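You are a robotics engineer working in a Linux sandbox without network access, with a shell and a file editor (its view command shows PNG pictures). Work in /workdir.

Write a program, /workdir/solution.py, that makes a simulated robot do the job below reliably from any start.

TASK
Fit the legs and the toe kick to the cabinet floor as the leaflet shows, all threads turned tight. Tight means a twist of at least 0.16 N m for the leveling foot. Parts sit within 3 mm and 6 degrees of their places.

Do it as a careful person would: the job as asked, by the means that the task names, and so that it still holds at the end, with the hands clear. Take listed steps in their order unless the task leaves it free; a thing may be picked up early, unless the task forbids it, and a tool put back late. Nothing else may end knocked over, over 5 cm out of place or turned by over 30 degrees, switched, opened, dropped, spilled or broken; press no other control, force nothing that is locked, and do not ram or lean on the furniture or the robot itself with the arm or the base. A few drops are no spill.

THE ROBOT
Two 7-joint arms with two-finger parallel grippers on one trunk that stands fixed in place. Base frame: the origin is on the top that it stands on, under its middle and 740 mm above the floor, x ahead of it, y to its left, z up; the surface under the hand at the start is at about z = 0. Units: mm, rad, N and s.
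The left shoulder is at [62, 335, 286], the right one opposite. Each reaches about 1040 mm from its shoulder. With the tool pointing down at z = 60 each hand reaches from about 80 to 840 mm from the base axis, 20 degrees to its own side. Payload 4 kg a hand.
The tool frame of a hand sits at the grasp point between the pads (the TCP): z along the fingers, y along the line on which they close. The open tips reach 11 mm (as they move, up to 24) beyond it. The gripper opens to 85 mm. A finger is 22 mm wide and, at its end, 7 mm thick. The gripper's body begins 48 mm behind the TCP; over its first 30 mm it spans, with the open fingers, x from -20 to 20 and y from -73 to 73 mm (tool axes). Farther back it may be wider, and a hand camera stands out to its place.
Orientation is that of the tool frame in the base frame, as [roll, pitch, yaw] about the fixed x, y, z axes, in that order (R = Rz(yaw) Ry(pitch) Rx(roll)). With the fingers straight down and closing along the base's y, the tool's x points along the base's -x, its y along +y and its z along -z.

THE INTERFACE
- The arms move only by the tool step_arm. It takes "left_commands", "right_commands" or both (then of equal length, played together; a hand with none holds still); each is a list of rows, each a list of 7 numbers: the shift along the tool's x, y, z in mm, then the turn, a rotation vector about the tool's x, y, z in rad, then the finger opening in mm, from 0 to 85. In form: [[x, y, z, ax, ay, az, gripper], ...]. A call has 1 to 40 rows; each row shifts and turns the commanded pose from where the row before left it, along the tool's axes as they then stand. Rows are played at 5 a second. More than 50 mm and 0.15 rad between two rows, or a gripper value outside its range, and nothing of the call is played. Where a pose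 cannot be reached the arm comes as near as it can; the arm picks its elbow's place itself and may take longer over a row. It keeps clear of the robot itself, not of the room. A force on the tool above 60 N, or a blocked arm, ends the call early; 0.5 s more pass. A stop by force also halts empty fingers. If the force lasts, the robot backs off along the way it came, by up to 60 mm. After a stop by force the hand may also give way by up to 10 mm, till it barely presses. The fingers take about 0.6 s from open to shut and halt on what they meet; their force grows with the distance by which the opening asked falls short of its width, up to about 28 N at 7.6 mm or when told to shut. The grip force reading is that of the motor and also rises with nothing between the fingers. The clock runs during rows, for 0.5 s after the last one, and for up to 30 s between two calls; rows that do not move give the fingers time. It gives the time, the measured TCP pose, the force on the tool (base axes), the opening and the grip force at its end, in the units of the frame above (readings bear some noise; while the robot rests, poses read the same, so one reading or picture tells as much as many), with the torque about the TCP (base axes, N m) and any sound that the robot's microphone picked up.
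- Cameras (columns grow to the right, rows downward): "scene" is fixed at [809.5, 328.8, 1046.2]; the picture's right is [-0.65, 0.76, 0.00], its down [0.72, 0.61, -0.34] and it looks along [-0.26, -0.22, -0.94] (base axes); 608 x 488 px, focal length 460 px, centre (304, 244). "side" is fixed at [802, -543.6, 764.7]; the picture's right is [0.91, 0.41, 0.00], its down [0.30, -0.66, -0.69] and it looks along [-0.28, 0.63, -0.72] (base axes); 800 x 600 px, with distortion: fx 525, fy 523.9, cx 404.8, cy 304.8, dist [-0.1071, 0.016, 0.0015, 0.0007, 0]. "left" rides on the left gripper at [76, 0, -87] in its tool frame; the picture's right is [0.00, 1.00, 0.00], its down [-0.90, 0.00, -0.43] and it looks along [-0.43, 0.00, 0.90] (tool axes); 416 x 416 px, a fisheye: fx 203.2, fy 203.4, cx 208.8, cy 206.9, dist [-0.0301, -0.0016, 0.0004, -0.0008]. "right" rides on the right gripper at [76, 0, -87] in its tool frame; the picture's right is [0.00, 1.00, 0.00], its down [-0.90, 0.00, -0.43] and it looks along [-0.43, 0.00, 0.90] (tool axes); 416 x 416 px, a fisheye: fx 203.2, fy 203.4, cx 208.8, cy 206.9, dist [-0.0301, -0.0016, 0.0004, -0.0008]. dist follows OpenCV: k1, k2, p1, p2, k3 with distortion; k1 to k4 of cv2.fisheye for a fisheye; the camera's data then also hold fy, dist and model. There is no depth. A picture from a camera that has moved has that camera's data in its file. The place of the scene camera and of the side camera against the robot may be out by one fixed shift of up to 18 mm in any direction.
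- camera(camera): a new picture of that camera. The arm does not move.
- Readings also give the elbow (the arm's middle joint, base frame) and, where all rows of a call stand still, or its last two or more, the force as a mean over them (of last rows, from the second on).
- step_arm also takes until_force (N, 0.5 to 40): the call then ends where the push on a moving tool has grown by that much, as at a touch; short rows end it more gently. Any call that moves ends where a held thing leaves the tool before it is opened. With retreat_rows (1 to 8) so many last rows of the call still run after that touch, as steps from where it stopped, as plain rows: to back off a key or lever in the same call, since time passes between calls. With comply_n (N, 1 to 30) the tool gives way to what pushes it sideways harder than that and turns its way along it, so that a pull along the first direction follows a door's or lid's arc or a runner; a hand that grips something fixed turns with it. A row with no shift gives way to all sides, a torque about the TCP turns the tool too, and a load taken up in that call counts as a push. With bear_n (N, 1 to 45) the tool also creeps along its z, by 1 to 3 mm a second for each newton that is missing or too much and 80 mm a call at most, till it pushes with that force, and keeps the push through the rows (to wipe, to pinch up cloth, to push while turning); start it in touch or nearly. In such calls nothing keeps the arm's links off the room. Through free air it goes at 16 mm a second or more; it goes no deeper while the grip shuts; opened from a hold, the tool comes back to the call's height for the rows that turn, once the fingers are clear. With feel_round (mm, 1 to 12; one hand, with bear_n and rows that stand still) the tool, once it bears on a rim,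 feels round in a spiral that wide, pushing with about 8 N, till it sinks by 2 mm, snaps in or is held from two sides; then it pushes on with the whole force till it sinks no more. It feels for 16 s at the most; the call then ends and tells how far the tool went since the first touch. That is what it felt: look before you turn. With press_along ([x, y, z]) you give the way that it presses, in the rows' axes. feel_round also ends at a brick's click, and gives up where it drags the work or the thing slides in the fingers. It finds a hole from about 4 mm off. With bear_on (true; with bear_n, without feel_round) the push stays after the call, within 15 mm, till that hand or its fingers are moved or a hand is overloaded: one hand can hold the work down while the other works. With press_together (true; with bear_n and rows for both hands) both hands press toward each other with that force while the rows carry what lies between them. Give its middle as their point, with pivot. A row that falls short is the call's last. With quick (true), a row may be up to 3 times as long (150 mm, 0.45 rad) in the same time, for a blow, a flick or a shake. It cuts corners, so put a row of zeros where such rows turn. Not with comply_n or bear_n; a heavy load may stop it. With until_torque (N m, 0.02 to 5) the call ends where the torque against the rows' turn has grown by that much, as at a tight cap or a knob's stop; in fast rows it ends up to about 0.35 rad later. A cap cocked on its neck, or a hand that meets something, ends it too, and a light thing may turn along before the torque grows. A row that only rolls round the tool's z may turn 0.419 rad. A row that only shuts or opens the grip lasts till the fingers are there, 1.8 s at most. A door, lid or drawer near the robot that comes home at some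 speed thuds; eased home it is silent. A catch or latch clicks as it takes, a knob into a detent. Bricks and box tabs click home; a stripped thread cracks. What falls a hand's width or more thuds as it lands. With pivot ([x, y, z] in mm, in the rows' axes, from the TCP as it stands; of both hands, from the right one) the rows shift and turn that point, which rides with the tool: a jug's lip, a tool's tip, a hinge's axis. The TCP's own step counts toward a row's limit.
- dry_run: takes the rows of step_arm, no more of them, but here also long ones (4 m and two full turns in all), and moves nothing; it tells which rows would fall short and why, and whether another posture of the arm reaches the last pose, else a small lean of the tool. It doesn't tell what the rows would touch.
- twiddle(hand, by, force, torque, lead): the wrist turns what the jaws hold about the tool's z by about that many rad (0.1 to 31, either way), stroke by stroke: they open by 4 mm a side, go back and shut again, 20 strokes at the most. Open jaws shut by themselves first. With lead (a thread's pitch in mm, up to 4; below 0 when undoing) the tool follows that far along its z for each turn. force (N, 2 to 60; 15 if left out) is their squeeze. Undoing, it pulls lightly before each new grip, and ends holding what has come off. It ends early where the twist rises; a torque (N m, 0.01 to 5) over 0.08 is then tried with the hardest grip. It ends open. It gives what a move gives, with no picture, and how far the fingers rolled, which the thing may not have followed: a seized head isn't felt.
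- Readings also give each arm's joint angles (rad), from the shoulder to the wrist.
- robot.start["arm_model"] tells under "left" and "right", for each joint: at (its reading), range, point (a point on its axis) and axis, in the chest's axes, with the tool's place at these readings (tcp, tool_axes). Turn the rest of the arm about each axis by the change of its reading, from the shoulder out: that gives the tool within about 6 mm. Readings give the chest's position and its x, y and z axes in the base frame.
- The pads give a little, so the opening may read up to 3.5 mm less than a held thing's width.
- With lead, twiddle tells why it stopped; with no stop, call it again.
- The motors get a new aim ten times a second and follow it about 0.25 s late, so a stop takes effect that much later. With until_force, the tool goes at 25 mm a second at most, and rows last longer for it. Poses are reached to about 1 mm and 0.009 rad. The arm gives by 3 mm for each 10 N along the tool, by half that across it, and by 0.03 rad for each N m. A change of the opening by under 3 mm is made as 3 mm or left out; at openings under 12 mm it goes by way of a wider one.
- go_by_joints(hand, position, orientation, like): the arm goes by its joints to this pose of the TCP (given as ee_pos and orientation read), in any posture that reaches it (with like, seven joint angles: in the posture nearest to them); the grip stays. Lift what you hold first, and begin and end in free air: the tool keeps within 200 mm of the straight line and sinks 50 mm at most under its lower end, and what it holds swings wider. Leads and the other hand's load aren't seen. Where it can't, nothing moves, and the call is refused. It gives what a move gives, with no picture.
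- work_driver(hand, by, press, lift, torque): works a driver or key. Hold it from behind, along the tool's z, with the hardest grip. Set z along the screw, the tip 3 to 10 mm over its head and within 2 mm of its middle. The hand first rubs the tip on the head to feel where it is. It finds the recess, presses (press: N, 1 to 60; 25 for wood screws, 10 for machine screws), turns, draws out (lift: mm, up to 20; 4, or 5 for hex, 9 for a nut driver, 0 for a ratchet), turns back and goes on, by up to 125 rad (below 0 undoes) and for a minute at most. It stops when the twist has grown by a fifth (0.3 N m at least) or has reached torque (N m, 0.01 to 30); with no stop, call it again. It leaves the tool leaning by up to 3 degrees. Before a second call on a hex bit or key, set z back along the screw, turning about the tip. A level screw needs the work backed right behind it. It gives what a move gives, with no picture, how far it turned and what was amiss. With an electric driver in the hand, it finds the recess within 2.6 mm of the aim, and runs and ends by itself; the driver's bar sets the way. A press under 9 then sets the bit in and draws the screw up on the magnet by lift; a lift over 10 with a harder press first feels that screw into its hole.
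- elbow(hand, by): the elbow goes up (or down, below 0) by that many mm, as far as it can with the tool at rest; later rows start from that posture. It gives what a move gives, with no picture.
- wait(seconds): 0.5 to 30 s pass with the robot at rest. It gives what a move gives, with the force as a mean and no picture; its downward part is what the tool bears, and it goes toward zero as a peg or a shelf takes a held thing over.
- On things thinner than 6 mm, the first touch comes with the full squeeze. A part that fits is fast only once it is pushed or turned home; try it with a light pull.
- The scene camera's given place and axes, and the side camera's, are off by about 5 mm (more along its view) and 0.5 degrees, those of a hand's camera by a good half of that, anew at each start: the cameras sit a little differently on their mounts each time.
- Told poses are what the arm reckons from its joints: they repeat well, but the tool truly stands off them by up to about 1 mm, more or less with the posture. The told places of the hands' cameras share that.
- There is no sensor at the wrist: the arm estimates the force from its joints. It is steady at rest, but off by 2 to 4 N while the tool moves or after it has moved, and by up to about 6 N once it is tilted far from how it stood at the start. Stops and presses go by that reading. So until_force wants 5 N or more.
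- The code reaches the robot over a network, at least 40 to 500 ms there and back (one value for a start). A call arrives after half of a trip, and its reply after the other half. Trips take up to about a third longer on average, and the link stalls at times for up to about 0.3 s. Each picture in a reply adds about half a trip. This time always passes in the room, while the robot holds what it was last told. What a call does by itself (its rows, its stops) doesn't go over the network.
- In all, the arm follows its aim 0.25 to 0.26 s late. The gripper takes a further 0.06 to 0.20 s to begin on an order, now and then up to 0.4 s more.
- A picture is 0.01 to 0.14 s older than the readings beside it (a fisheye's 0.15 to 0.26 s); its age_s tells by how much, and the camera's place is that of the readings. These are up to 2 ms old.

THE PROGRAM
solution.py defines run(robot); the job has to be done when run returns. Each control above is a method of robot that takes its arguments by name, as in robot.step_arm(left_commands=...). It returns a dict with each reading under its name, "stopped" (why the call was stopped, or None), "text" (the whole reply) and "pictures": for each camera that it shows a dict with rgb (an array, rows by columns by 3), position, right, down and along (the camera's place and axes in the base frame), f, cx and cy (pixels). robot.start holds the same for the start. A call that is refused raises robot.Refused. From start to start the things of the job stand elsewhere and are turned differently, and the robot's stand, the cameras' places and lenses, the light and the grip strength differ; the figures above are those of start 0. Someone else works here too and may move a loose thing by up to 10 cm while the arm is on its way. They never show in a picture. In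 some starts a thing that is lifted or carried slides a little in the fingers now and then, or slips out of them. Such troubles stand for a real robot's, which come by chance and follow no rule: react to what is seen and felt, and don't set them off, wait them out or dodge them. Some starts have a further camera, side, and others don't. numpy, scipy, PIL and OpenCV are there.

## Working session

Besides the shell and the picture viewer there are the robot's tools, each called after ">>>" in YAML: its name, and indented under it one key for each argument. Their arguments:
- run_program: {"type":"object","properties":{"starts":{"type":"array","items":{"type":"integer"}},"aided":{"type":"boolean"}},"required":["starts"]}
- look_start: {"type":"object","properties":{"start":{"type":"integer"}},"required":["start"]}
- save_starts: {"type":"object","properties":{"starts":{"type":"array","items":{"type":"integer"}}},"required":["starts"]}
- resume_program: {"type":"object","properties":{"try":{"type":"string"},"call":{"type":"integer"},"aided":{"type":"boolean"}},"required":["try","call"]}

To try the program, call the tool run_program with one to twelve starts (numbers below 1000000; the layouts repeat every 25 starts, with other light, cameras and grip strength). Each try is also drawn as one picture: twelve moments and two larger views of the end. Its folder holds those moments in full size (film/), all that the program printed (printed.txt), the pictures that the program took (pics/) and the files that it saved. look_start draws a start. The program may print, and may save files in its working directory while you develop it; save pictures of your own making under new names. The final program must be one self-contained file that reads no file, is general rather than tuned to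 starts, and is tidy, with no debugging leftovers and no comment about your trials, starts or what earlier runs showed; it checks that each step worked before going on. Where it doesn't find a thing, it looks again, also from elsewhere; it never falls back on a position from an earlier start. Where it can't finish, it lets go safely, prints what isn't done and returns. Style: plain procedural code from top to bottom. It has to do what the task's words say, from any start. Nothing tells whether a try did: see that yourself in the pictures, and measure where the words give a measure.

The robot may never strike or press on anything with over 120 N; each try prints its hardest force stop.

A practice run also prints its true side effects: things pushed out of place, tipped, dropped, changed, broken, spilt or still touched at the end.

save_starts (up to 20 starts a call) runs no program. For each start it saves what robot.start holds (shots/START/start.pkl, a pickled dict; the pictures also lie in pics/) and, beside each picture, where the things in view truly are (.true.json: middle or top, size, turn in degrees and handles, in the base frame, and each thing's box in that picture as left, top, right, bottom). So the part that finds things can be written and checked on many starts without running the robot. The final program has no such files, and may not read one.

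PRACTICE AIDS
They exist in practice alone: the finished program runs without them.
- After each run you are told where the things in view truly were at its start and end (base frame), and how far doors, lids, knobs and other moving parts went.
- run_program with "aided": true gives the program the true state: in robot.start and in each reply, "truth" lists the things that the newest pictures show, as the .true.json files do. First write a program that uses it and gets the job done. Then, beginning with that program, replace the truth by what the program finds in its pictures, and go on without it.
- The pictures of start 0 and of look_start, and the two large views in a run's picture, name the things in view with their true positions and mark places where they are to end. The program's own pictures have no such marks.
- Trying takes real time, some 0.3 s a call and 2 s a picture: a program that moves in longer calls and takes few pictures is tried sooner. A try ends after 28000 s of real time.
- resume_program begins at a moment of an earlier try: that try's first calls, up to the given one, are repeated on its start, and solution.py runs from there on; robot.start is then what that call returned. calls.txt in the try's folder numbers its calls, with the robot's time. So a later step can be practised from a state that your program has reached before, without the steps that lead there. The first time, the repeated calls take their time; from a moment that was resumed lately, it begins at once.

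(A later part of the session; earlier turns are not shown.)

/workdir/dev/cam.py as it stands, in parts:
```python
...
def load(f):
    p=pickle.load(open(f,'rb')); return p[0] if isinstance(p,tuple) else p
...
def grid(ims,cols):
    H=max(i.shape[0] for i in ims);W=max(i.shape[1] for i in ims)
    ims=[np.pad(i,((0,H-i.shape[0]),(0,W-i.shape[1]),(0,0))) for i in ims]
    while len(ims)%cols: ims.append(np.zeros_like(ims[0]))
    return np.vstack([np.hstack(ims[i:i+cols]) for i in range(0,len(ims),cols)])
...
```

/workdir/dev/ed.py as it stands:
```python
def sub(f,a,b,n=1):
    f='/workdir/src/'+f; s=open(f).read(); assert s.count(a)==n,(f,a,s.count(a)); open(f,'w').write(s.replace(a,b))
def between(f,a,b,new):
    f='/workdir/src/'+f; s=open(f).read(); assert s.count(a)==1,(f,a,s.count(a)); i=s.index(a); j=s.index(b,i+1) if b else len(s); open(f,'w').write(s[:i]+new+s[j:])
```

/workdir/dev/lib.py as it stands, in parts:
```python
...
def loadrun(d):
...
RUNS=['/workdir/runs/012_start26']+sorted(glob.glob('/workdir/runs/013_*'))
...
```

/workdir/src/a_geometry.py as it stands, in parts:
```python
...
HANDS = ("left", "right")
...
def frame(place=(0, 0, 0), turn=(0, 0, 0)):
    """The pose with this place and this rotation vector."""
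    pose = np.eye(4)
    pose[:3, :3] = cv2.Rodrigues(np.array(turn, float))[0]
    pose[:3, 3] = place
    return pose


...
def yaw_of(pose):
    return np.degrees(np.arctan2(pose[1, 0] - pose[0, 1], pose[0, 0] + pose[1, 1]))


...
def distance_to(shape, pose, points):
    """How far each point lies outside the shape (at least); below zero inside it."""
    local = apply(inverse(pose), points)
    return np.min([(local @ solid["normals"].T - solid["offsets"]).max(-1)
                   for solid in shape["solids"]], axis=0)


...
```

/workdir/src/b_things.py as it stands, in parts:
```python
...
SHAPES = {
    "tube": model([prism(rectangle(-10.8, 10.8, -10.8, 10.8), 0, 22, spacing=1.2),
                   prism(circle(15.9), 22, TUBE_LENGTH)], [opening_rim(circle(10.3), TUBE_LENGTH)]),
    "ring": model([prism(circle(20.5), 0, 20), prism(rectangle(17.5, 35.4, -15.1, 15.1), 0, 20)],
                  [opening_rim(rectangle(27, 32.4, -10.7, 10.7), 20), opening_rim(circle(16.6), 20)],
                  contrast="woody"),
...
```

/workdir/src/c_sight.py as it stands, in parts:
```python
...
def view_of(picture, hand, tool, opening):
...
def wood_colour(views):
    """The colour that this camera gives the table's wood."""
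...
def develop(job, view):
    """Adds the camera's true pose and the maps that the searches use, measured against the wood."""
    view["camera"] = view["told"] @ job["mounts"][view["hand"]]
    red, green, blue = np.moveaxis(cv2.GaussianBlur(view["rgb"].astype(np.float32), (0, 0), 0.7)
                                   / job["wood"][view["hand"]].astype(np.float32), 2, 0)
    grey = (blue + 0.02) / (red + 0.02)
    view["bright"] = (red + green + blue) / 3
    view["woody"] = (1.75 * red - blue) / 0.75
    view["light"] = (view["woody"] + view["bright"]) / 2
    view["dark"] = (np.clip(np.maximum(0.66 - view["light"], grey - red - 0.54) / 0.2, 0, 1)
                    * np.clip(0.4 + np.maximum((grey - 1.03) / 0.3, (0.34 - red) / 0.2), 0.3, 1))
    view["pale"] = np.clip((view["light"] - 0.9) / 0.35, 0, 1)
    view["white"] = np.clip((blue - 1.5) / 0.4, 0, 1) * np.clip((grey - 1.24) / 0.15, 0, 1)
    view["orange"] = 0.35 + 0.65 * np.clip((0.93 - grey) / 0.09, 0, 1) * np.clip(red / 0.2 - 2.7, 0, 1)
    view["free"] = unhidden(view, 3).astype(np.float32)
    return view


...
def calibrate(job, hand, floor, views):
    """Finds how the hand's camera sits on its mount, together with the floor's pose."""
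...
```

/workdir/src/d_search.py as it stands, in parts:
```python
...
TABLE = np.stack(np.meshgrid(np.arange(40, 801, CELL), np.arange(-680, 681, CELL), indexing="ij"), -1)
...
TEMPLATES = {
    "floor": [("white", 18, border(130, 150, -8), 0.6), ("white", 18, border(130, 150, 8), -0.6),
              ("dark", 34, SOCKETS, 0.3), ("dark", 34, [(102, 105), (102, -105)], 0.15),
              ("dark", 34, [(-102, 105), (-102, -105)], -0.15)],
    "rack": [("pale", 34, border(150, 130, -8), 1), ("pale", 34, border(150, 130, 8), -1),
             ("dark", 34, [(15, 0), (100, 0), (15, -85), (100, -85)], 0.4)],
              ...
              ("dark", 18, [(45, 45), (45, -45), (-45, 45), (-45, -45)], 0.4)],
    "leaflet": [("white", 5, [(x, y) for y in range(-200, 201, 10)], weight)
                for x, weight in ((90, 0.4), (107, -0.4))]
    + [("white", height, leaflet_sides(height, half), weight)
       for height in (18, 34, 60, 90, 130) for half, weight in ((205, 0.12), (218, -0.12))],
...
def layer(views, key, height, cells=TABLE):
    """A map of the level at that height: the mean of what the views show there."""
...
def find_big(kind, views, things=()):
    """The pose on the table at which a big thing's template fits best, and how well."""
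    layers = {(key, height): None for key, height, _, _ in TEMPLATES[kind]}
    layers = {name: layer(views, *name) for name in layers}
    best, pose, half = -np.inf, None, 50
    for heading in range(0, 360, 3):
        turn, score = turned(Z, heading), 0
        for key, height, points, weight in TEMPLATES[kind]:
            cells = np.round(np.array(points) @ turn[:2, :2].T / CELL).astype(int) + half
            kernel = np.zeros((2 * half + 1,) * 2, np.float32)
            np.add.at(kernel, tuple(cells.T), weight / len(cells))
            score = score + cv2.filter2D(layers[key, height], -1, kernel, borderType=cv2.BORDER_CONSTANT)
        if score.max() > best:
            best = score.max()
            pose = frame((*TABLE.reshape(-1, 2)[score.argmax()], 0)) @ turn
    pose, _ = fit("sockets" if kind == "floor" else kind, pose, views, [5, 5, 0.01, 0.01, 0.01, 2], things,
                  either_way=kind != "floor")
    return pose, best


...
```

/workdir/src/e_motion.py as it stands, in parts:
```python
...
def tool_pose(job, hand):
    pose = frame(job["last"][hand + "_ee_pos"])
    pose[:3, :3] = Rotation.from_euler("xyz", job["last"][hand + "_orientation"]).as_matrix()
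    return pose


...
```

```bash
cd /workdir/runs/015_start25; head -120 log.txt | cut -c1-220
```

```text
[  16.8 #2] > survey 
[ 108.9 #43]   > calibrate_cameras  [20]
[ 108.9 #43]       fit sockets 20 (522.2 8.3 -0.0|y5.6 t0.0) m0.32 d [ 2.2 -1.7 -0. ]  err[ 1.2  1.3 -0. ] dyaw 1.6 truetilt 0
[ 108.9 #43]     < find_big floor [20] [arm base(60.0 329.9 0.0|y0.0 t0.0) arm base(59.8 -330.1 0.0|y0.0 t0.0)] => [(522.2 8.3 -0.0|y5.6 t0.0) 0.81]
[ 138.2 #53]     < calibrate  right (522.2 8.3 -0.0|y5.6 t0.0) [15] => [(521.3 8.1 -0.0|y4.3 t0.0) 0.84]
[ 169.6 #64]     < calibrate  left (522.2 8.3 -0.0|y5.6 t0.0) [15] => [(518.5 6.8 -0.0|y4.2 t0.0) 0.65]
[ 169.6 #64]   < calibrate_cameras  => True
[ 169.6 #64]     fit sockets 20 (520.2 7.8 0.0|y4.7 t0.0) m0.59 d [ 0.2 -2.2  0. ]  err[-0.8  0.8  0. ] dyaw 0.7 truetilt 0
[ 169.6 #64]   < find_big floor [20] [arm base(60.0 329.9 0.0|y0.0 t0.0) arm base(59.8 -330.1 0.0|y0.0 t0.0)] => [(520.2 7.8 0.0|y4.7 t0.0) 0.84]
[ 169.6 #64]     fit rack 20 (498.4 354.1 -0.0|y-0.0 t0.0) m0.52 d [ 3.4 -0.9 -0. ]  err[-1.6 -0.9 -0. ] dyaw -0.0 truetilt 0
[ 169.6 #64]   < find_big rack [20] [floor(520.2 7.8 0.0|y4.7 t0.0) arm base(60.0 329.9 0.0|y0.0 t0.0) arm base(59.8 -330.1 0.0|y0.0 t0.0)] => [(498.4 354.1 -0.0|y-0.0 t0.0) 0.64]
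[ 169.6 #64]     fit stand 20 (510.7 -269.5 -0.0|y0.0 t0.0) m0.63 d [ 0.7  0.5 -0. ]  err[ 0.7  0.5 -0. ] dyaw 0.0 truetilt 0
[ 169.6 #64]   < find_big stand [20] [floor(520.2 7.8 0.0|y4.7 t0.0) arm base(60.0 329.9 0.0|y0.0 t0.0) arm base(59.8 -330.1 0.0|y0.0 t0.0) rack(498.4 354.1 -0.0|y-0.0 t0.0)] => [(510.7 -269.5 -0.0|y0.0 t0.0) 0.75]
[ 169.6 #64]     fit leaflet 20 (494.3 -53.4 0.0|y-174.1 t0.0) m0.20 d [-0.7 -3.4  0. ]  err[ 298.8 -101.5    0. ] dyaw -177.1 truetilt 0
[ 169.6 #64]   < find_big leaflet [20] [5] => [(494.3 -53.4 0.0|y-174.1 t0.0) 0.32]
[ 169.6 #64]   identify [376. 348.  62.] board(388.3 344.6 33.6|y0.0 t0.2) m0.41 p0.59  err[-1.3 -0.5 -0.9] dyaw 0.0 truetilt 0
[ 169.6 #64]   identify [584. 556.  39.] foot(586.0 556.3 -0.1|y7.1 t2.9) m0.80 p0.67  err[-1.  -0.4 -0.1] dyaw 14.1 truetilt 0
[ 169.6 #64]   identify [414. 552.  39.] foot(413.6 553.0 0.2|y13.9 t0.9) m0.82 p0.66  err[-1.6 -0.3  0.2] dyaw -14.1 truetilt 0
[ 169.6 #64]   identify [ 647. -321.   49.] tube(645.7 -321.2 0.1|y10.9 t0.7) m0.83 p0.51  err[1.2 1.5 0.1] dyaw 6.9 truetilt 0
[ 169.6 #64]   identify [ 359. -251.   49.] tube(360.4 -250.1 0.9|y2.4 t0.2) m0.86 p0.45  err[0.6 1.  0.9] dyaw -1.6 truetilt 0
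[ 169.6 #64]   identify [234. 375.  39.] foot(230.0 374.1 0.7|y4.4 t0.5) m0.77 p0.64  err[-2.  -0.1  0.7] dyaw -14.6 truetilt 0
[ 169.6 #64]   identify [ 623. -198.   49.] tube(619.2 -197.3 -1.2|y12.3 t0.2) m0.86 p0.59  err[ 0.3  1.7 -1.2] dyaw 1.3 truetilt 0
[ 169.6 #64]   identify [ 465. -314.   57.] tube(466.1 -314.4 4.2|y1.7 t0.2) m0.84 p0.42  err[1.  0.5 0.2] dyaw 1.7 truetilt 0
[ 169.6 #64]   identify [514. 354.  56.] foot(512.8 356.2 6.7|y15.0 t3.0) m0.82 p0.66  err[-1.9  0.1  0.7] dyaw 15.0 truetilt 0
[ 169.6 #64]   identify [596. 438.  59.] ring(587.9 440.1 35.0|y0.1 t3.2) m0.79 p0.43  err[-2.4 -0.4  0.8] dyaw 0.1 truetilt 0
[ 169.6 #64]   identify [513. 438.  58.] ring(503.6 439.4 33.9|y-0.6 t1.8) m0.74 p0.46  err[-2.2 -0.5  0.1] dyaw -0.6 truetilt 0
[ 169.6 #64] > fit_part  tube 0
[ 169.6 #64]   < choose  tube 0 => [None None False]
[ 169.6 #64]   > survey 
[ 218.4 #74]     TRAVEL FAILED left (590.0 120.0 270.0|y0.0 t180.0) no free way
[ 233.8 #79]     TRAVEL FAILED left (540.0 -20.0 270.0|y0.0 t180.0) no free way
[ 274.3 #94]     TRAVEL FAILED right (400.0 -130.0 270.0|y0.0 t180.0) no free way
[ 274.3 #94]     TRAVEL FAILED right (350.0 10.0 270.0|y0.0 t180.0) no free way
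[ 274.3 #94]     TRAVEL FAILED right (540.0 20.0 270.0|y0.0 t180.0) no free way
[ 274.3 #94]     TRAVEL FAILED right (390.0 -210.0 270.0|y0.0 t180.0) no free way
[ 274.3 #94]     TRAVEL FAILED right (560.0 -440.0 270.0|y0.0 t180.0) no free way
[ 274.3 #94]       fit sockets 13 (519.0 7.1 0.0|y4.3 t0.0) m0.55 d [ 4.  -2.9  0. ]  err[-2.   0.1  0. ] dyaw 0.3 truetilt 0
[ 274.3 #94]     < find_big floor [13] [arm base(60.0 329.9 0.0|y0.0 t0.0) arm base(59.8 -330.1 0.0|y0.0 t0.0)] => [(519.0 7.1 0.0|y4.3 t0.0) 0.85]
[ 274.3 #94]       fit rack 13 (498.2 354.4 0.0|y-0.1 t0.0) m0.52 d [ 3.2 -0.6  0. ]  err[-1.8 -0.6  0. ] dyaw -0.1 truetilt 0
[ 274.3 #94]     < find_big rack [13] [floor(519.0 7.1 0.0|y4.3 t0.0) arm base(60.0 329.9 0.0|y0.0 t0.0) arm base(59.8 -330.1 0.0|y0.0 t0.0)] => [(498.2 354.4 0.0|y-0.1 t0.0) 0.64]
[ 274.3 #94]       fit stand 13 (510.6 -269.6 -0.0|y0.1 t0.0) m0.73 d [ 0.6  0.4 -0. ]  err[ 0.6  0.4 -0. ] dyaw 0.1 truetilt 0
[ 274.3 #94]     < find_big stand [13] [floor(519.0 7.1 0.0|y4.3 t0.0) arm base(60.0 329.9 0.0|y0.0 t0.0) arm base(59.8 -330.1 0.0|y0.0 t0.0) rack(498.2 354.4 0.0|y-0.1 t0.0)] => [(510.6 -269.6 -0.0|y0.1 t0.0) 0.79]
[ 274.3 #94]       fit leaflet 13 (596.0 61.7 -0.0|y93.5 t0.0) m0.16 d [ 1.   1.7 -0. ] 
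[ 274.3 #94]     < find_big leaflet [13] [5] => [(596.0 61.7 -0.0|y93.5 t0.0) 0.39]
[ 274.3 #94]     identify [376. 360.  61.] board(387.8 345.4 33.2|y0.0 t0.7) m0.43 p0.58  err[-1.8 -0.1 -1.3] dyaw 0.0 truetilt 0
[ 274.3 #94]     identify [584. 556.  39.] foot(585.6 555.9 0.4|y36.5 t2.2) m0.80 p0.67  err[-1.2 -0.7  0.4] dyaw 13.5 truetilt 0
[ 274.3 #94]     identify [414. 552.  39.] foot(412.8 552.1 0.4|y10.4 t0.9) m0.84 p0.66  err[-1.8 -0.9  0.4] dyaw 12.4 truetilt 0
[ 274.3 #94]     identify [ 621. -197.   49.] tube(619.6 -198.0 1.3|y13.1 t0.4) m0.79 p0.54  err[0.7 0.6 1.3] dyaw 2.1 truetilt 0
[ 274.3 #94]     identify [ 647. -320.   48.] tube(645.3 -321.5 0.4|y9.7 t0.3) m0.80 p0.50  err[1.1 1.3 0.4] dyaw 5.7 truetilt 0
[ 274.3 #94]     identify [233. 375.  39.] foot(229.9 374.1 1.1|y0.8 t0.5) m0.78 p0.63  err[-2.  -0.1  1.1] dyaw 11.8 truetilt 0
[ 274.3 #94]     identify [ 358. -248.   50.] tube(359.9 -250.1 1.2|y3.3 t0.4) m0.71 p0.37  err[0.1 0.7 1.2] dyaw -0.7 truetilt 0
[ 274.3 #94]     identify [ 465. -314.   56.] tube(465.1 -315.1 4.1|y28.3 t0.4) m0.78 p0.35  err[0.4 0.1 0.1] dyaw 28.3 truetilt 0
[ 274.3 #94]     identify [514. 356.  60.] foot(512.3 355.9 6.7|y15.2 t2.8) m0.83 p0.64  err[-2.2  0.   0.7] dyaw -14.8 truetilt 0
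[ 274.3 #94]     identify [596. 438.  59.] ring(588.0 440.1 35.1|y0.5 t3.8) m0.76 p0.42  err[-2.3 -0.4  0.9] dyaw 0.5 truetilt 0
[ 274.3 #94]     identify [513. 438.  58.] ring(503.3 439.4 34.4|y-0.4 t0.7) m0.77 p0.43  err[-2.3 -0.6  0.5] dyaw -0.4 truetilt 0
[ 274.3 #94] > fit_part  tube 0
[ 274.3 #94]   < choose  tube 0 => [tube(645.3 -321.5 0.4|y9.7 t0.3) m0.80 p0.50 plan<right w32 o56 cost0.8 lean0> True]
[ 274.3 #94]   > inspect  right tube(645.3 -321.5 0.4|y9.7 t0.3) m0.80 p0.50
[ 314.7 #99]     refine tube 2 (644.7 -321.6 -0.0|y4.7 t0.1) m0.88 d [-0.6 -0.1 -0.4]  err[ 0.6  1.3 -0. ] dyaw 0.7 truetilt 0
[ 314.7 #99]   < choose  tube 0 => [tube(644.7 -321.6 -0.0|y4.7 t0.1) m0.80 p0.50 plan<right w32 o56 cost0.8 lean0> True]
[ 314.7 #99]   > take  tube(644.7 -321.6 -0.0|y4.7 t0.1) m0.80 p0.50 plan<right w32 o56 cost0.8 lean0>
[ 318.4 #102]     fit tube 1 (644.3 -321.9 -0.1|y3.9 t0.1) m0.89 d [-0.4 -0.2 -0.1]  err[ 0.3  1.2 -0.1] dyaw -0.1 truetilt 0
[ 327.3 #106]   < take  => True
[ 327.3 #106]   > insert  tube(644.3 -322.5 79.6|y3.9 t0.2) m0.80 p0.50 plan<right w32 o56 cost0.8 lean0> 0
[ 327.3 #106]     TRAVEL FAILED right (584.8 88.0 155.3|y128.0 t179.9) no free way
[ 327.3 #106]   < insert  => False
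[ 327.3 #106]   > search_near  right tube(644.3 -322.5 79.6|y3.9 t0.2) m0.80 p0.50
[ 346.4 #114]     identify [ 618. -139.   54.] None 
[ 346.4 #114]     identify [ 446. -302.   38.] None 
[ 346.4 #114]     identify [ 558. -321.   40.] None 
[ 346.4 #114] > fit_part  tube 0
[ 346.4 #114]   > survey 
[ 349.6 #115]       * step_arm right {} p [ 599.6 -359.7  178.9] F [-2.1  1.9 -2. ] w 85.2 dt3.2 heard: thud, thud
[ 356.0 #116]       * go_by_joints right {} p [ 479.6 -419.9  290. ] F [-0.1  0.2 -1.8] w 85.2 dt6.4 heard: thud
[ 380.6 #130]     TRAVEL FAILED left (540.0 -20.0 270.0|y0.0 t180.0) no free way
[ 424.9 #147]     TRAVEL FAILED right (350.0 10.0 270.0|y0.0 t180.0) no free way
[ 424.9 #147]     TRAVEL FAILED right (540.0 20.0 270.0|y0.0 t180.0) no free way
[ 439.9 #151]       fit sockets 17 (518.9 7.5 0.0|y4.2 t0.0) m0.54 d [ 3.9 -2.5  0. ]  err[-2.1  0.5  0. ] dyaw 0.2 truetilt 0
[ 439.9 #151]     < find_big floor [17] [arm base(60.0 329.9 0.0|y0.0 t0.0) arm base(59.8 -330.1 0.0|y0.0 t0.0)] => [(518.9 7.5 0.0|y4.2 t0.0) 0.84]
[ 439.9 #151]       fit rack 17 (498.2 354.2 0.0|y-0.1 t0.0) m0.54 d [ 3.2 -0.8  0. ]  err[-1.8 -0.8  0. ] dyaw -0.1 truetilt 0
[ 439.9 #151]     < find_big rack [17] [floor(518.9 7.5 0.0|y4.2 t0.0) arm base(60.0 329.9 0.0|y0.0 t0.0) arm base(59.8 -330.1 0.0|y0.0 t0.0)] => [(498.2 354.2 0.0|y-0.1 t0.0) 0.63]
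[ 439.9 #151]       fit stand 17 (510.9 -269.3 -0.0|y0.0 t0.0) m0.74 d [ 0.9  0.7 -0. ]  err[ 0.9  0.7 -0. ] dyaw 0.0 truetilt 0
[ 439.9 #151]     < find_big stand [17] [floor(518.9 7.5 0.0|y4.2 t0.0) arm base(60.0 329.9 0.0|y0.0 t0.0) arm base(59.8 -330.1 0.0|y0.0 t0.0) rack(498.2 354.2 0.0|y-0.1 t0.0)] => [(510.9 -269.3 -0.0|y0.0 t0.0) 0.73]
[ 439.9 #151]       fit leaflet 17 (597.1 62.7 -0.0|y93.5 t0.0) m0.22 d [ 2.1  2.7 -0. ] 
[ 439.9 #151]     < find_big leaflet [17] [5] => [(597.1 62.7 -0.0|y93.5 t0.0) 0.36]
[ 439.9 #151]     identify [374. 353.  60.] board(387.9 345.0 32.5|y-0.1 t0.5) m0.42 p0.57  err[-1.7 -0.3 -2. ] dyaw -0.1 truetilt 0
[ 439.9 #151]     identify [584. 556.  39.] foot(585.4 557.0 0.6|y39.1 t2.3) m0.79 p0.66  err[-1.4 -0.1  0.6] dyaw -13.9 truetilt 0
[ 439.9 #151]     identify [414. 552.  39.] foot(413.3 552.4 0.7|y13.7 t0.5) m0.84 p0.65  err[-1.6 -0.7  0.7] dyaw -14.3 truetilt 0
[ 439.9 #151]     identify [ 621. -198.   49.] tube(619.8 -197.7 0.6|y10.0 t0.3) m0.79 p0.51  err[0.8 1.  0.6] dyaw -1.0 truetilt 0
[ 439.9 #151]     identify [ 359. -251.   49.] tube(360.1 -250.1 0.9|y3.1 t0.4) m0.76 p0.43  err[0.4 0.9 0.9] dyaw -0.9 truetilt 0
[ 439.9 #151]     identify [233. 375.  39.] foot(229.9 373.8 0.9|y2.9 t0.3) m0.80 p0.65  err[-2.1 -0.3  0.9] dyaw 13.9 truetilt 0
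[ 439.9 #151]     identify [ 465. -314.   57.] tube(465.9 -314.5 4.1|y14.1 t0.0) m0.84 p0.40  err[0.9 0.5 0.1] dyaw 14.1 truetilt 0
[ 439.9 #151]     identify [515. 355.  60.] foot(514.1 355.3 6.8|y14.2 t2.2) m0.86 p0.66  err[-1.5 -0.2  0.8] dyaw 14.2 truetilt 0
[ 439.9 #151]     identify [595. 438.  59.] ring(587.8 439.7 35.4|y-0.1 t2.2) m0.79 p0.47  err[-2.5 -0.6  1.2] dyaw -0.1 truetilt 0
[ 439.9 #151]     identify [513. 438.  58.] ring(503.6 439.4 34.3|y-0.4 t1.2) m0.75 p0.48  err[-2.1 -0.6  0.5] dyaw -0.4 truetilt 0
[ 439.9 #151]     identify [259. 136.  49.] None 
[ 439.9 #151]     identify [247.  63.  59.] None 
[ 439.9 #151]     identify [252. 220.  48.] None 
[ 439.9 #151]     identify [ 597. -102.   65.] None 
[ 439.9 #151]     identify [ 453. -109.   65.] None 
[ 439.9 #151]     identify [577. 135.  67.] None 
[ 439.9 #151]     identify [434. 124.  68.] None 
[ 439.9 #151]     identify [249. 135.  49.] None 
[ 439.9 #151]     identify [245. 221.  49.] None 
[ 439.9 #151]     identify [ 695. -640.   42.] None 
[ 439.9 #151]     identify [238.  -1.  70.] None 
[ 439.9 #151]     identify [ 261. -105.   65.] None 
[ 439.9 #151]   < choose  tube 0 => [tube(619.8 -197.7 0.6|y10.0 t0.3) m0.79 p0.51 plan<right w32 o56 cost0.8 lean0> True]
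[ 439.9 #151]   > inspect  right tube(619.8 -197.7 0.6|y10.0 t0.3) m0.79 p0.51
[ 482.2 #156]     refine tube 2 (619.5 -198.4 -0.2|y10.7 t0.1) m0.81 d [-0.3 -0.7 -0.8]  err[ 0.6  0.5 -0.2] dyaw -0.3 truetilt 0
[ 482.2 #156]   > survey 
[ 513.3 #172]     TRAVEL FAILED left (540.0 -20.0 270.0|y0.0 t180.0) no free way
[ 557.5 #189]     TRAVEL FAILED right (350.0 10.0 270.0|y0.0 t180.0) no free way
[ 557.5 #189]     TRAVEL FAILED right (540.0 20.0 270.0|y0.0 t180.0) no free way
[ 572.9 #193]       fit sockets 17 (520.0 7.5 0.0|y4.7 t0.0) m0.59 d [ 0.  -2.5  0. ]  err[-1.   0.5  0. ] dyaw 0.7 truetilt 0
[ 572.9 #193]     < find_big floor [17] [arm base(60.0 329.9 0.0|y0.0 t0.0) arm base(59.8 -330.1 0.0|y0.0 t0.0)] => [(520.0 7.5 0.0|y4.7 t0.0) 0.84]
[ 572.9 #193]       fit rack 17 (498.4 354.1 -0.0|y-0.1 t0.0) m0.53 d [-1.6 -0.9 -0. ]  err[-1.6 -0.9 -0. ] dyaw -0.1 truetilt 0
[ 572.9 #193]     < find_big rack [17] [floor(520.0 7.5 0.0|y4.7 t0.0) arm base(60.0 329.9 0.0|y0.0 t0.0) arm base(59.8 -330.1 0.0|y0.0 t0.0)] => [(498.4 354.1 -0.0|y-0.1 t0.0) 0.63]
[ 572.9 #193]       fit stand 17 (510.7 -269.5 -0.0|y0.0 t0.0) m0.71 d [ 0.7  0.5 -0. ]  err[ 0.7  0.5 -0. ] dyaw 0.0 truetilt 0
[ 572.9 #193]     < find_big stand [17] [floor(520.0 7.5 0.0|y4.7 t0.0) arm base(60.0 329.9 0.0|y0.0 t0.0) arm base(59.8 -330.1 0.0|y0.0 t0.0) rack(498.4 354.1 -0.0|y-0.1 t0.0)] => [(510.7 -269.5 -0.0|y0.0 t0.0) 0.75]
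```

```bash
cd /workdir/dev; cat >> lib.py <<'E'
def records(d):
    f=open(glob.glob(f'/workdir/runs/*{d}*/rec.pkl')[-1] if not d.startswith('/') else d+'/rec.pkl','rb'); L=[]
    try:
        while True: L.append(pickle.load(f))
    except (EOFError,pickle.UnpicklingError): pass
    return L
def recviews(d):
    """views by call number"""
    L=records(d); job={'last':L[0]}; V={}
    for n,(name,k,r) in enumerate(L[1:],1):
        if isinstance(r,str): continue
        if name=='camera':
            h=k['camera']; V[n]=view_of(r['pictures'][h],h,tool_pose(job,h),job['last'][h+'_grip_width']); V[n]['truth']=r.get('truth')
        else: job['last']=r
    return V
def recjob(d):
    V=recviews(d); L=list(V.values()); sv=L[:20]
    job={'mounts':{h:np.eye(4) for h in HANDS},'wood':{h:wood_colour([v for v in sv if v['hand']==h]) for h in HANDS}}
    for v in L[:30]: develop(job,v)
    F,q=find_big('floor',sv)
    for h in HANDS: calibrate(job,h,F,[v for v in L[:30] if v['hand']==h])
    for v in L: develop(job,v)
    job['F']=F
    return job,V
E
cat > t6.py <<'E'
from lib import *
job,V=recjob('015_'); sv=list(V.values())[:20]; ims=[]
S=[sv,loadrun(RUNS[5])[1]]
for sv in S:
  for v in sv:
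    r,g,b=np.moveaxis(cv2.GaussianBlur(v['rgb'].astype(np.float32),(0,0),0.7)/wood_colour([v]).astype(np.float32),2,0) if 0 else (None,)*3
    red=(v['woody']*.75+0)  
  for key,h in (('white',5),('white',34),('white',90)):
    ims.append(cv2.cvtColor((layer(sv,key,h)*255).astype(np.uint8),cv2.COLOR_GRAY2BGR)[::-1,::-1])
ims=[cv2.resize(i,(546,306)) for i in ims]
sv=S[0]
for i in (5,6,7,8,15,16): ims.append(cv2.resize(sv[i]['rgb'][60:416-123+60,:,::-1],(546,306)))
cv2.imwrite('/workdir/v.png',grid(ims,3))
E
python3 t6.py
```

```text
(no output)
```

View /workdir/v.png

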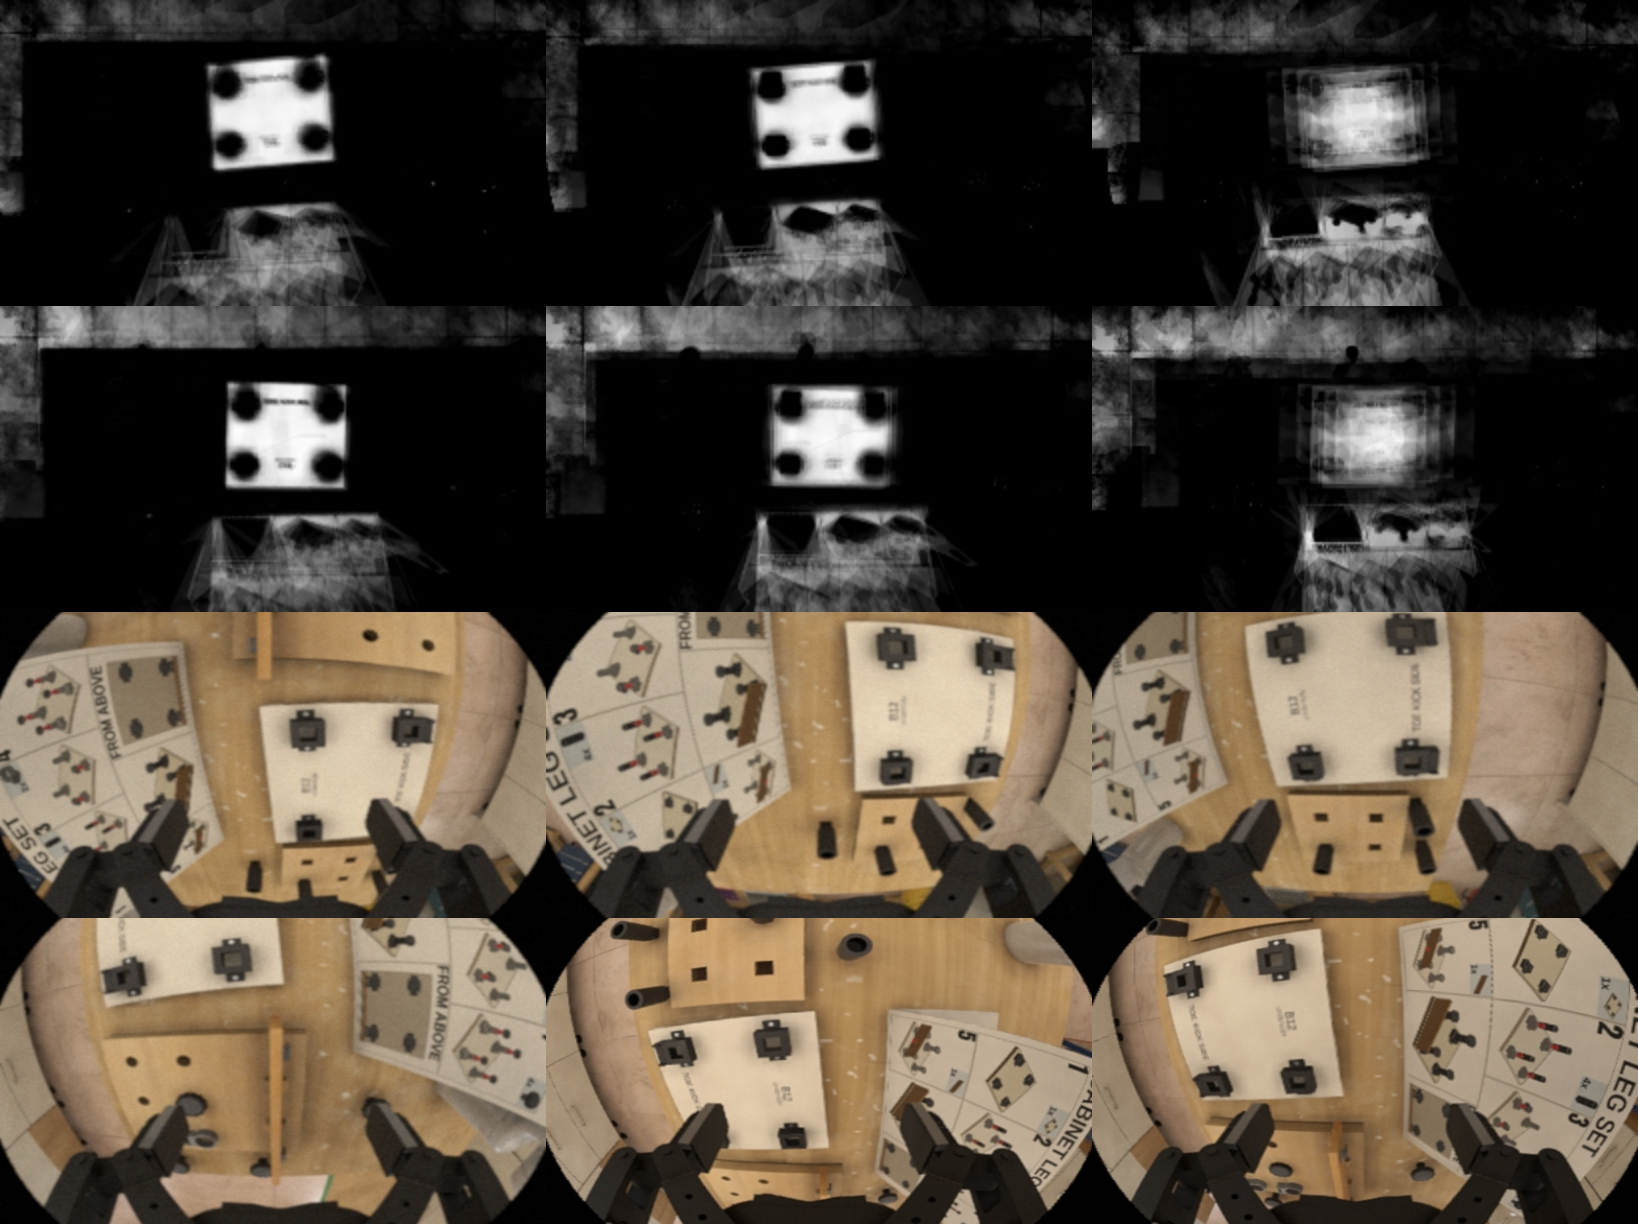

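```bash
cd /workdir/dev; python3 - <<'E'
from ed import *
sub('c_sight.py','''    view["white"] = np.clip((blue - 1.5) / 0.4, 0, 1) * np.clip((grey - 1.24) / 0.15, 0, 1)
''','''    view["paper"] = np.clip((grey - 1.2) / 0.15, 0, 1)
    view["white"] = np.clip((blue - 1.5) / 0.4, 0, 1) * view["paper"]
''')
sub('d_search.py','[("white", 5, [(x','[("paper", 5, [(x')
sub('d_search.py','[("white", height, leaflet','[("paper", height, leaflet')
between('d_search.py','    layers = {(key, height): None','    best, pose, half','''    parts = TEMPLATES[kind] + [("taken", 0, 0.85 * SHAPES[kind]["edges"][::5, 0, :2], -3)]
    layers = {name: layer(views, *name) for name in {part[:2] for part in TEMPLATES[kind]}}
    layers["taken", 0] = np.any([np.zeros(TABLE.shape[:2])] + [
        distance_to(SHAPES[thing["kind"]], thing["pose"], np.dstack([TABLE, np.full(TABLE.shape[:2], 5)])) < 0
        for thing in things], axis=0).astype(np.float32)
''')
sub('d_search.py','for key, height, points, weight in TEMPLATES[kind]:','for key, height, points, weight in parts:')
E
cat > t8.py <<'E'
from lib import *
NM={'cabinet floor':'floor','foot rack':'rack','leg stand':'stand','cabinet leg leaflet':'leaflet'}
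for d in sys.argv[1:]:
    if len(d)==1:
        job,sv,cal,T=loadrun(RUNS[int(d)]); F,q=find_big('floor',sv)
        for h in HANDS: calibrate(job,h,F,[v for v in cal+sv if v['hand']==h])
        for v in sv: develop(job,v)
    else: job,V=recjob(d); sv=list(V.values())[:20]; T=sum((v['truth'] for v in sv),[])
    things=[{'kind':'arm base','pose':frame((60,s*330,0))} for s in(1,-1)]; s=d; t=time.time()
    for k in TEMPLATES:
        P,q=find_big(k,sv,things); o=[o for o in T if NM.get(o['name'])==k][0]
        s+=f" {k} {np.linalg.norm(P[:2,3]-o['centre'][:2]):.1f} {(yaw_of(P)+90-o['yaw']+90)%180-90:.1f} q{q:.2f}"; things.append({'kind':k,'pose':P})
    print(s,round(time.time()-t))
E
(python3 t8.py 015_ 0 1 2 > /tmp/a.txt &  python3 t8.py 3 4 5 6 > /tmp/b.txt; wait); cat /tmp/a.txt /tmp/b.txt
```

```text
015_ floor 1.2 0.7 q0.84 rack 1.8 -0.0 q0.64 stand 0.9 0.0 q0.75 leaflet 2.0 0.4 q0.72 12
0 floor 0.7 -0.0 q0.86 rack 2.1 -0.1 q0.59 stand 1.1 0.0 q0.95 leaflet 2.2 0.1 q0.79 11
1 floor 1.1 0.5 q0.88 rack 1.7 0.0 q0.58 stand 1.3 -0.0 q0.87 leaflet 1.1 1.1 q0.74 10
2 floor 0.7 -0.1 q0.88 rack 1.2 0.1 q0.61 stand 1.8 0.1 q0.77 leaflet 3.6 -0.1 q0.72 10
3 floor 0.1 -0.0 q0.74 rack 2.2 0.0 q0.60 stand 1.2 0.1 q0.88 leaflet 2.4 -0.3 q0.67 13
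4 floor 1.2 0.1 q0.86 rack 1.2 0.0 q0.66 stand 0.6 0.0 q0.84 leaflet 2.0 -0.4 q0.72 10
5 floor 0.2 0.0 q0.83 rack 0.8 0.1 q0.64 stand 1.6 0.0 q0.78 leaflet 3.3 -0.9 q0.79 9
6 floor 0.8 0.1 q0.84 rack 1.3 0.2 q0.67 stand 0.7 0.1 q0.85 leaflet 3.0 -0.1 q0.80 10
```

```bash
cd /workdir; wc -l src/*.py dev/*.py; cat mk.sh; ls runs
```

```text
   152 src/a_geometry.py
    92 src/b_things.py
   189 src/c_sight.py
   207 src/d_search.py
   113 src/e_motion.py
   180 src/f_plans.py
   188 src/g_looks.py
   291 src/h_job.py
    93 dev/base.py
    39 dev/cam.py
    22 dev/d1.py
    41 dev/d2.py
    75 dev/dims.py
    17 dev/e1.py
    35 dev/e2.py
    56 dev/e3.py
    23 dev/e4.py
    77 dev/e5.py
    64 dev/e6.py
    47 dev/e7.py
     4 dev/ed.py
    49 dev/lib.py
    14 dev/mont.py
    21 dev/p1.py
    12 dev/t1.py
     8 dev/t2.py
    10 dev/t3.py
    22 dev/t4.py
    27 dev/t5.py
    13 dev/t6.py
    55 dev/t7.py
    13 dev/t8.py
    87 dev/wrap.py
    33 dev/x1.py
     2 dev/x1run.py
    13 dev/x2run.py
  2384 total
#!/bin/sh
cd /workdir; cat src/[a-z]_*.py "$@" > solution.py; python3 -m pyflakes solution.py 2>/dev/null | head; python3 -c "import ast;ast.parse(open('/workdir/solution.py').read())"
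003_start3
004_start0
005_start0
006_start0
007_start2
008_start7
009_start13
009_start9
010_start13
012_start26
013_start28
013_start29
013_start39
013_start44
013_start46
013_start49
014_start26
015_start25
```

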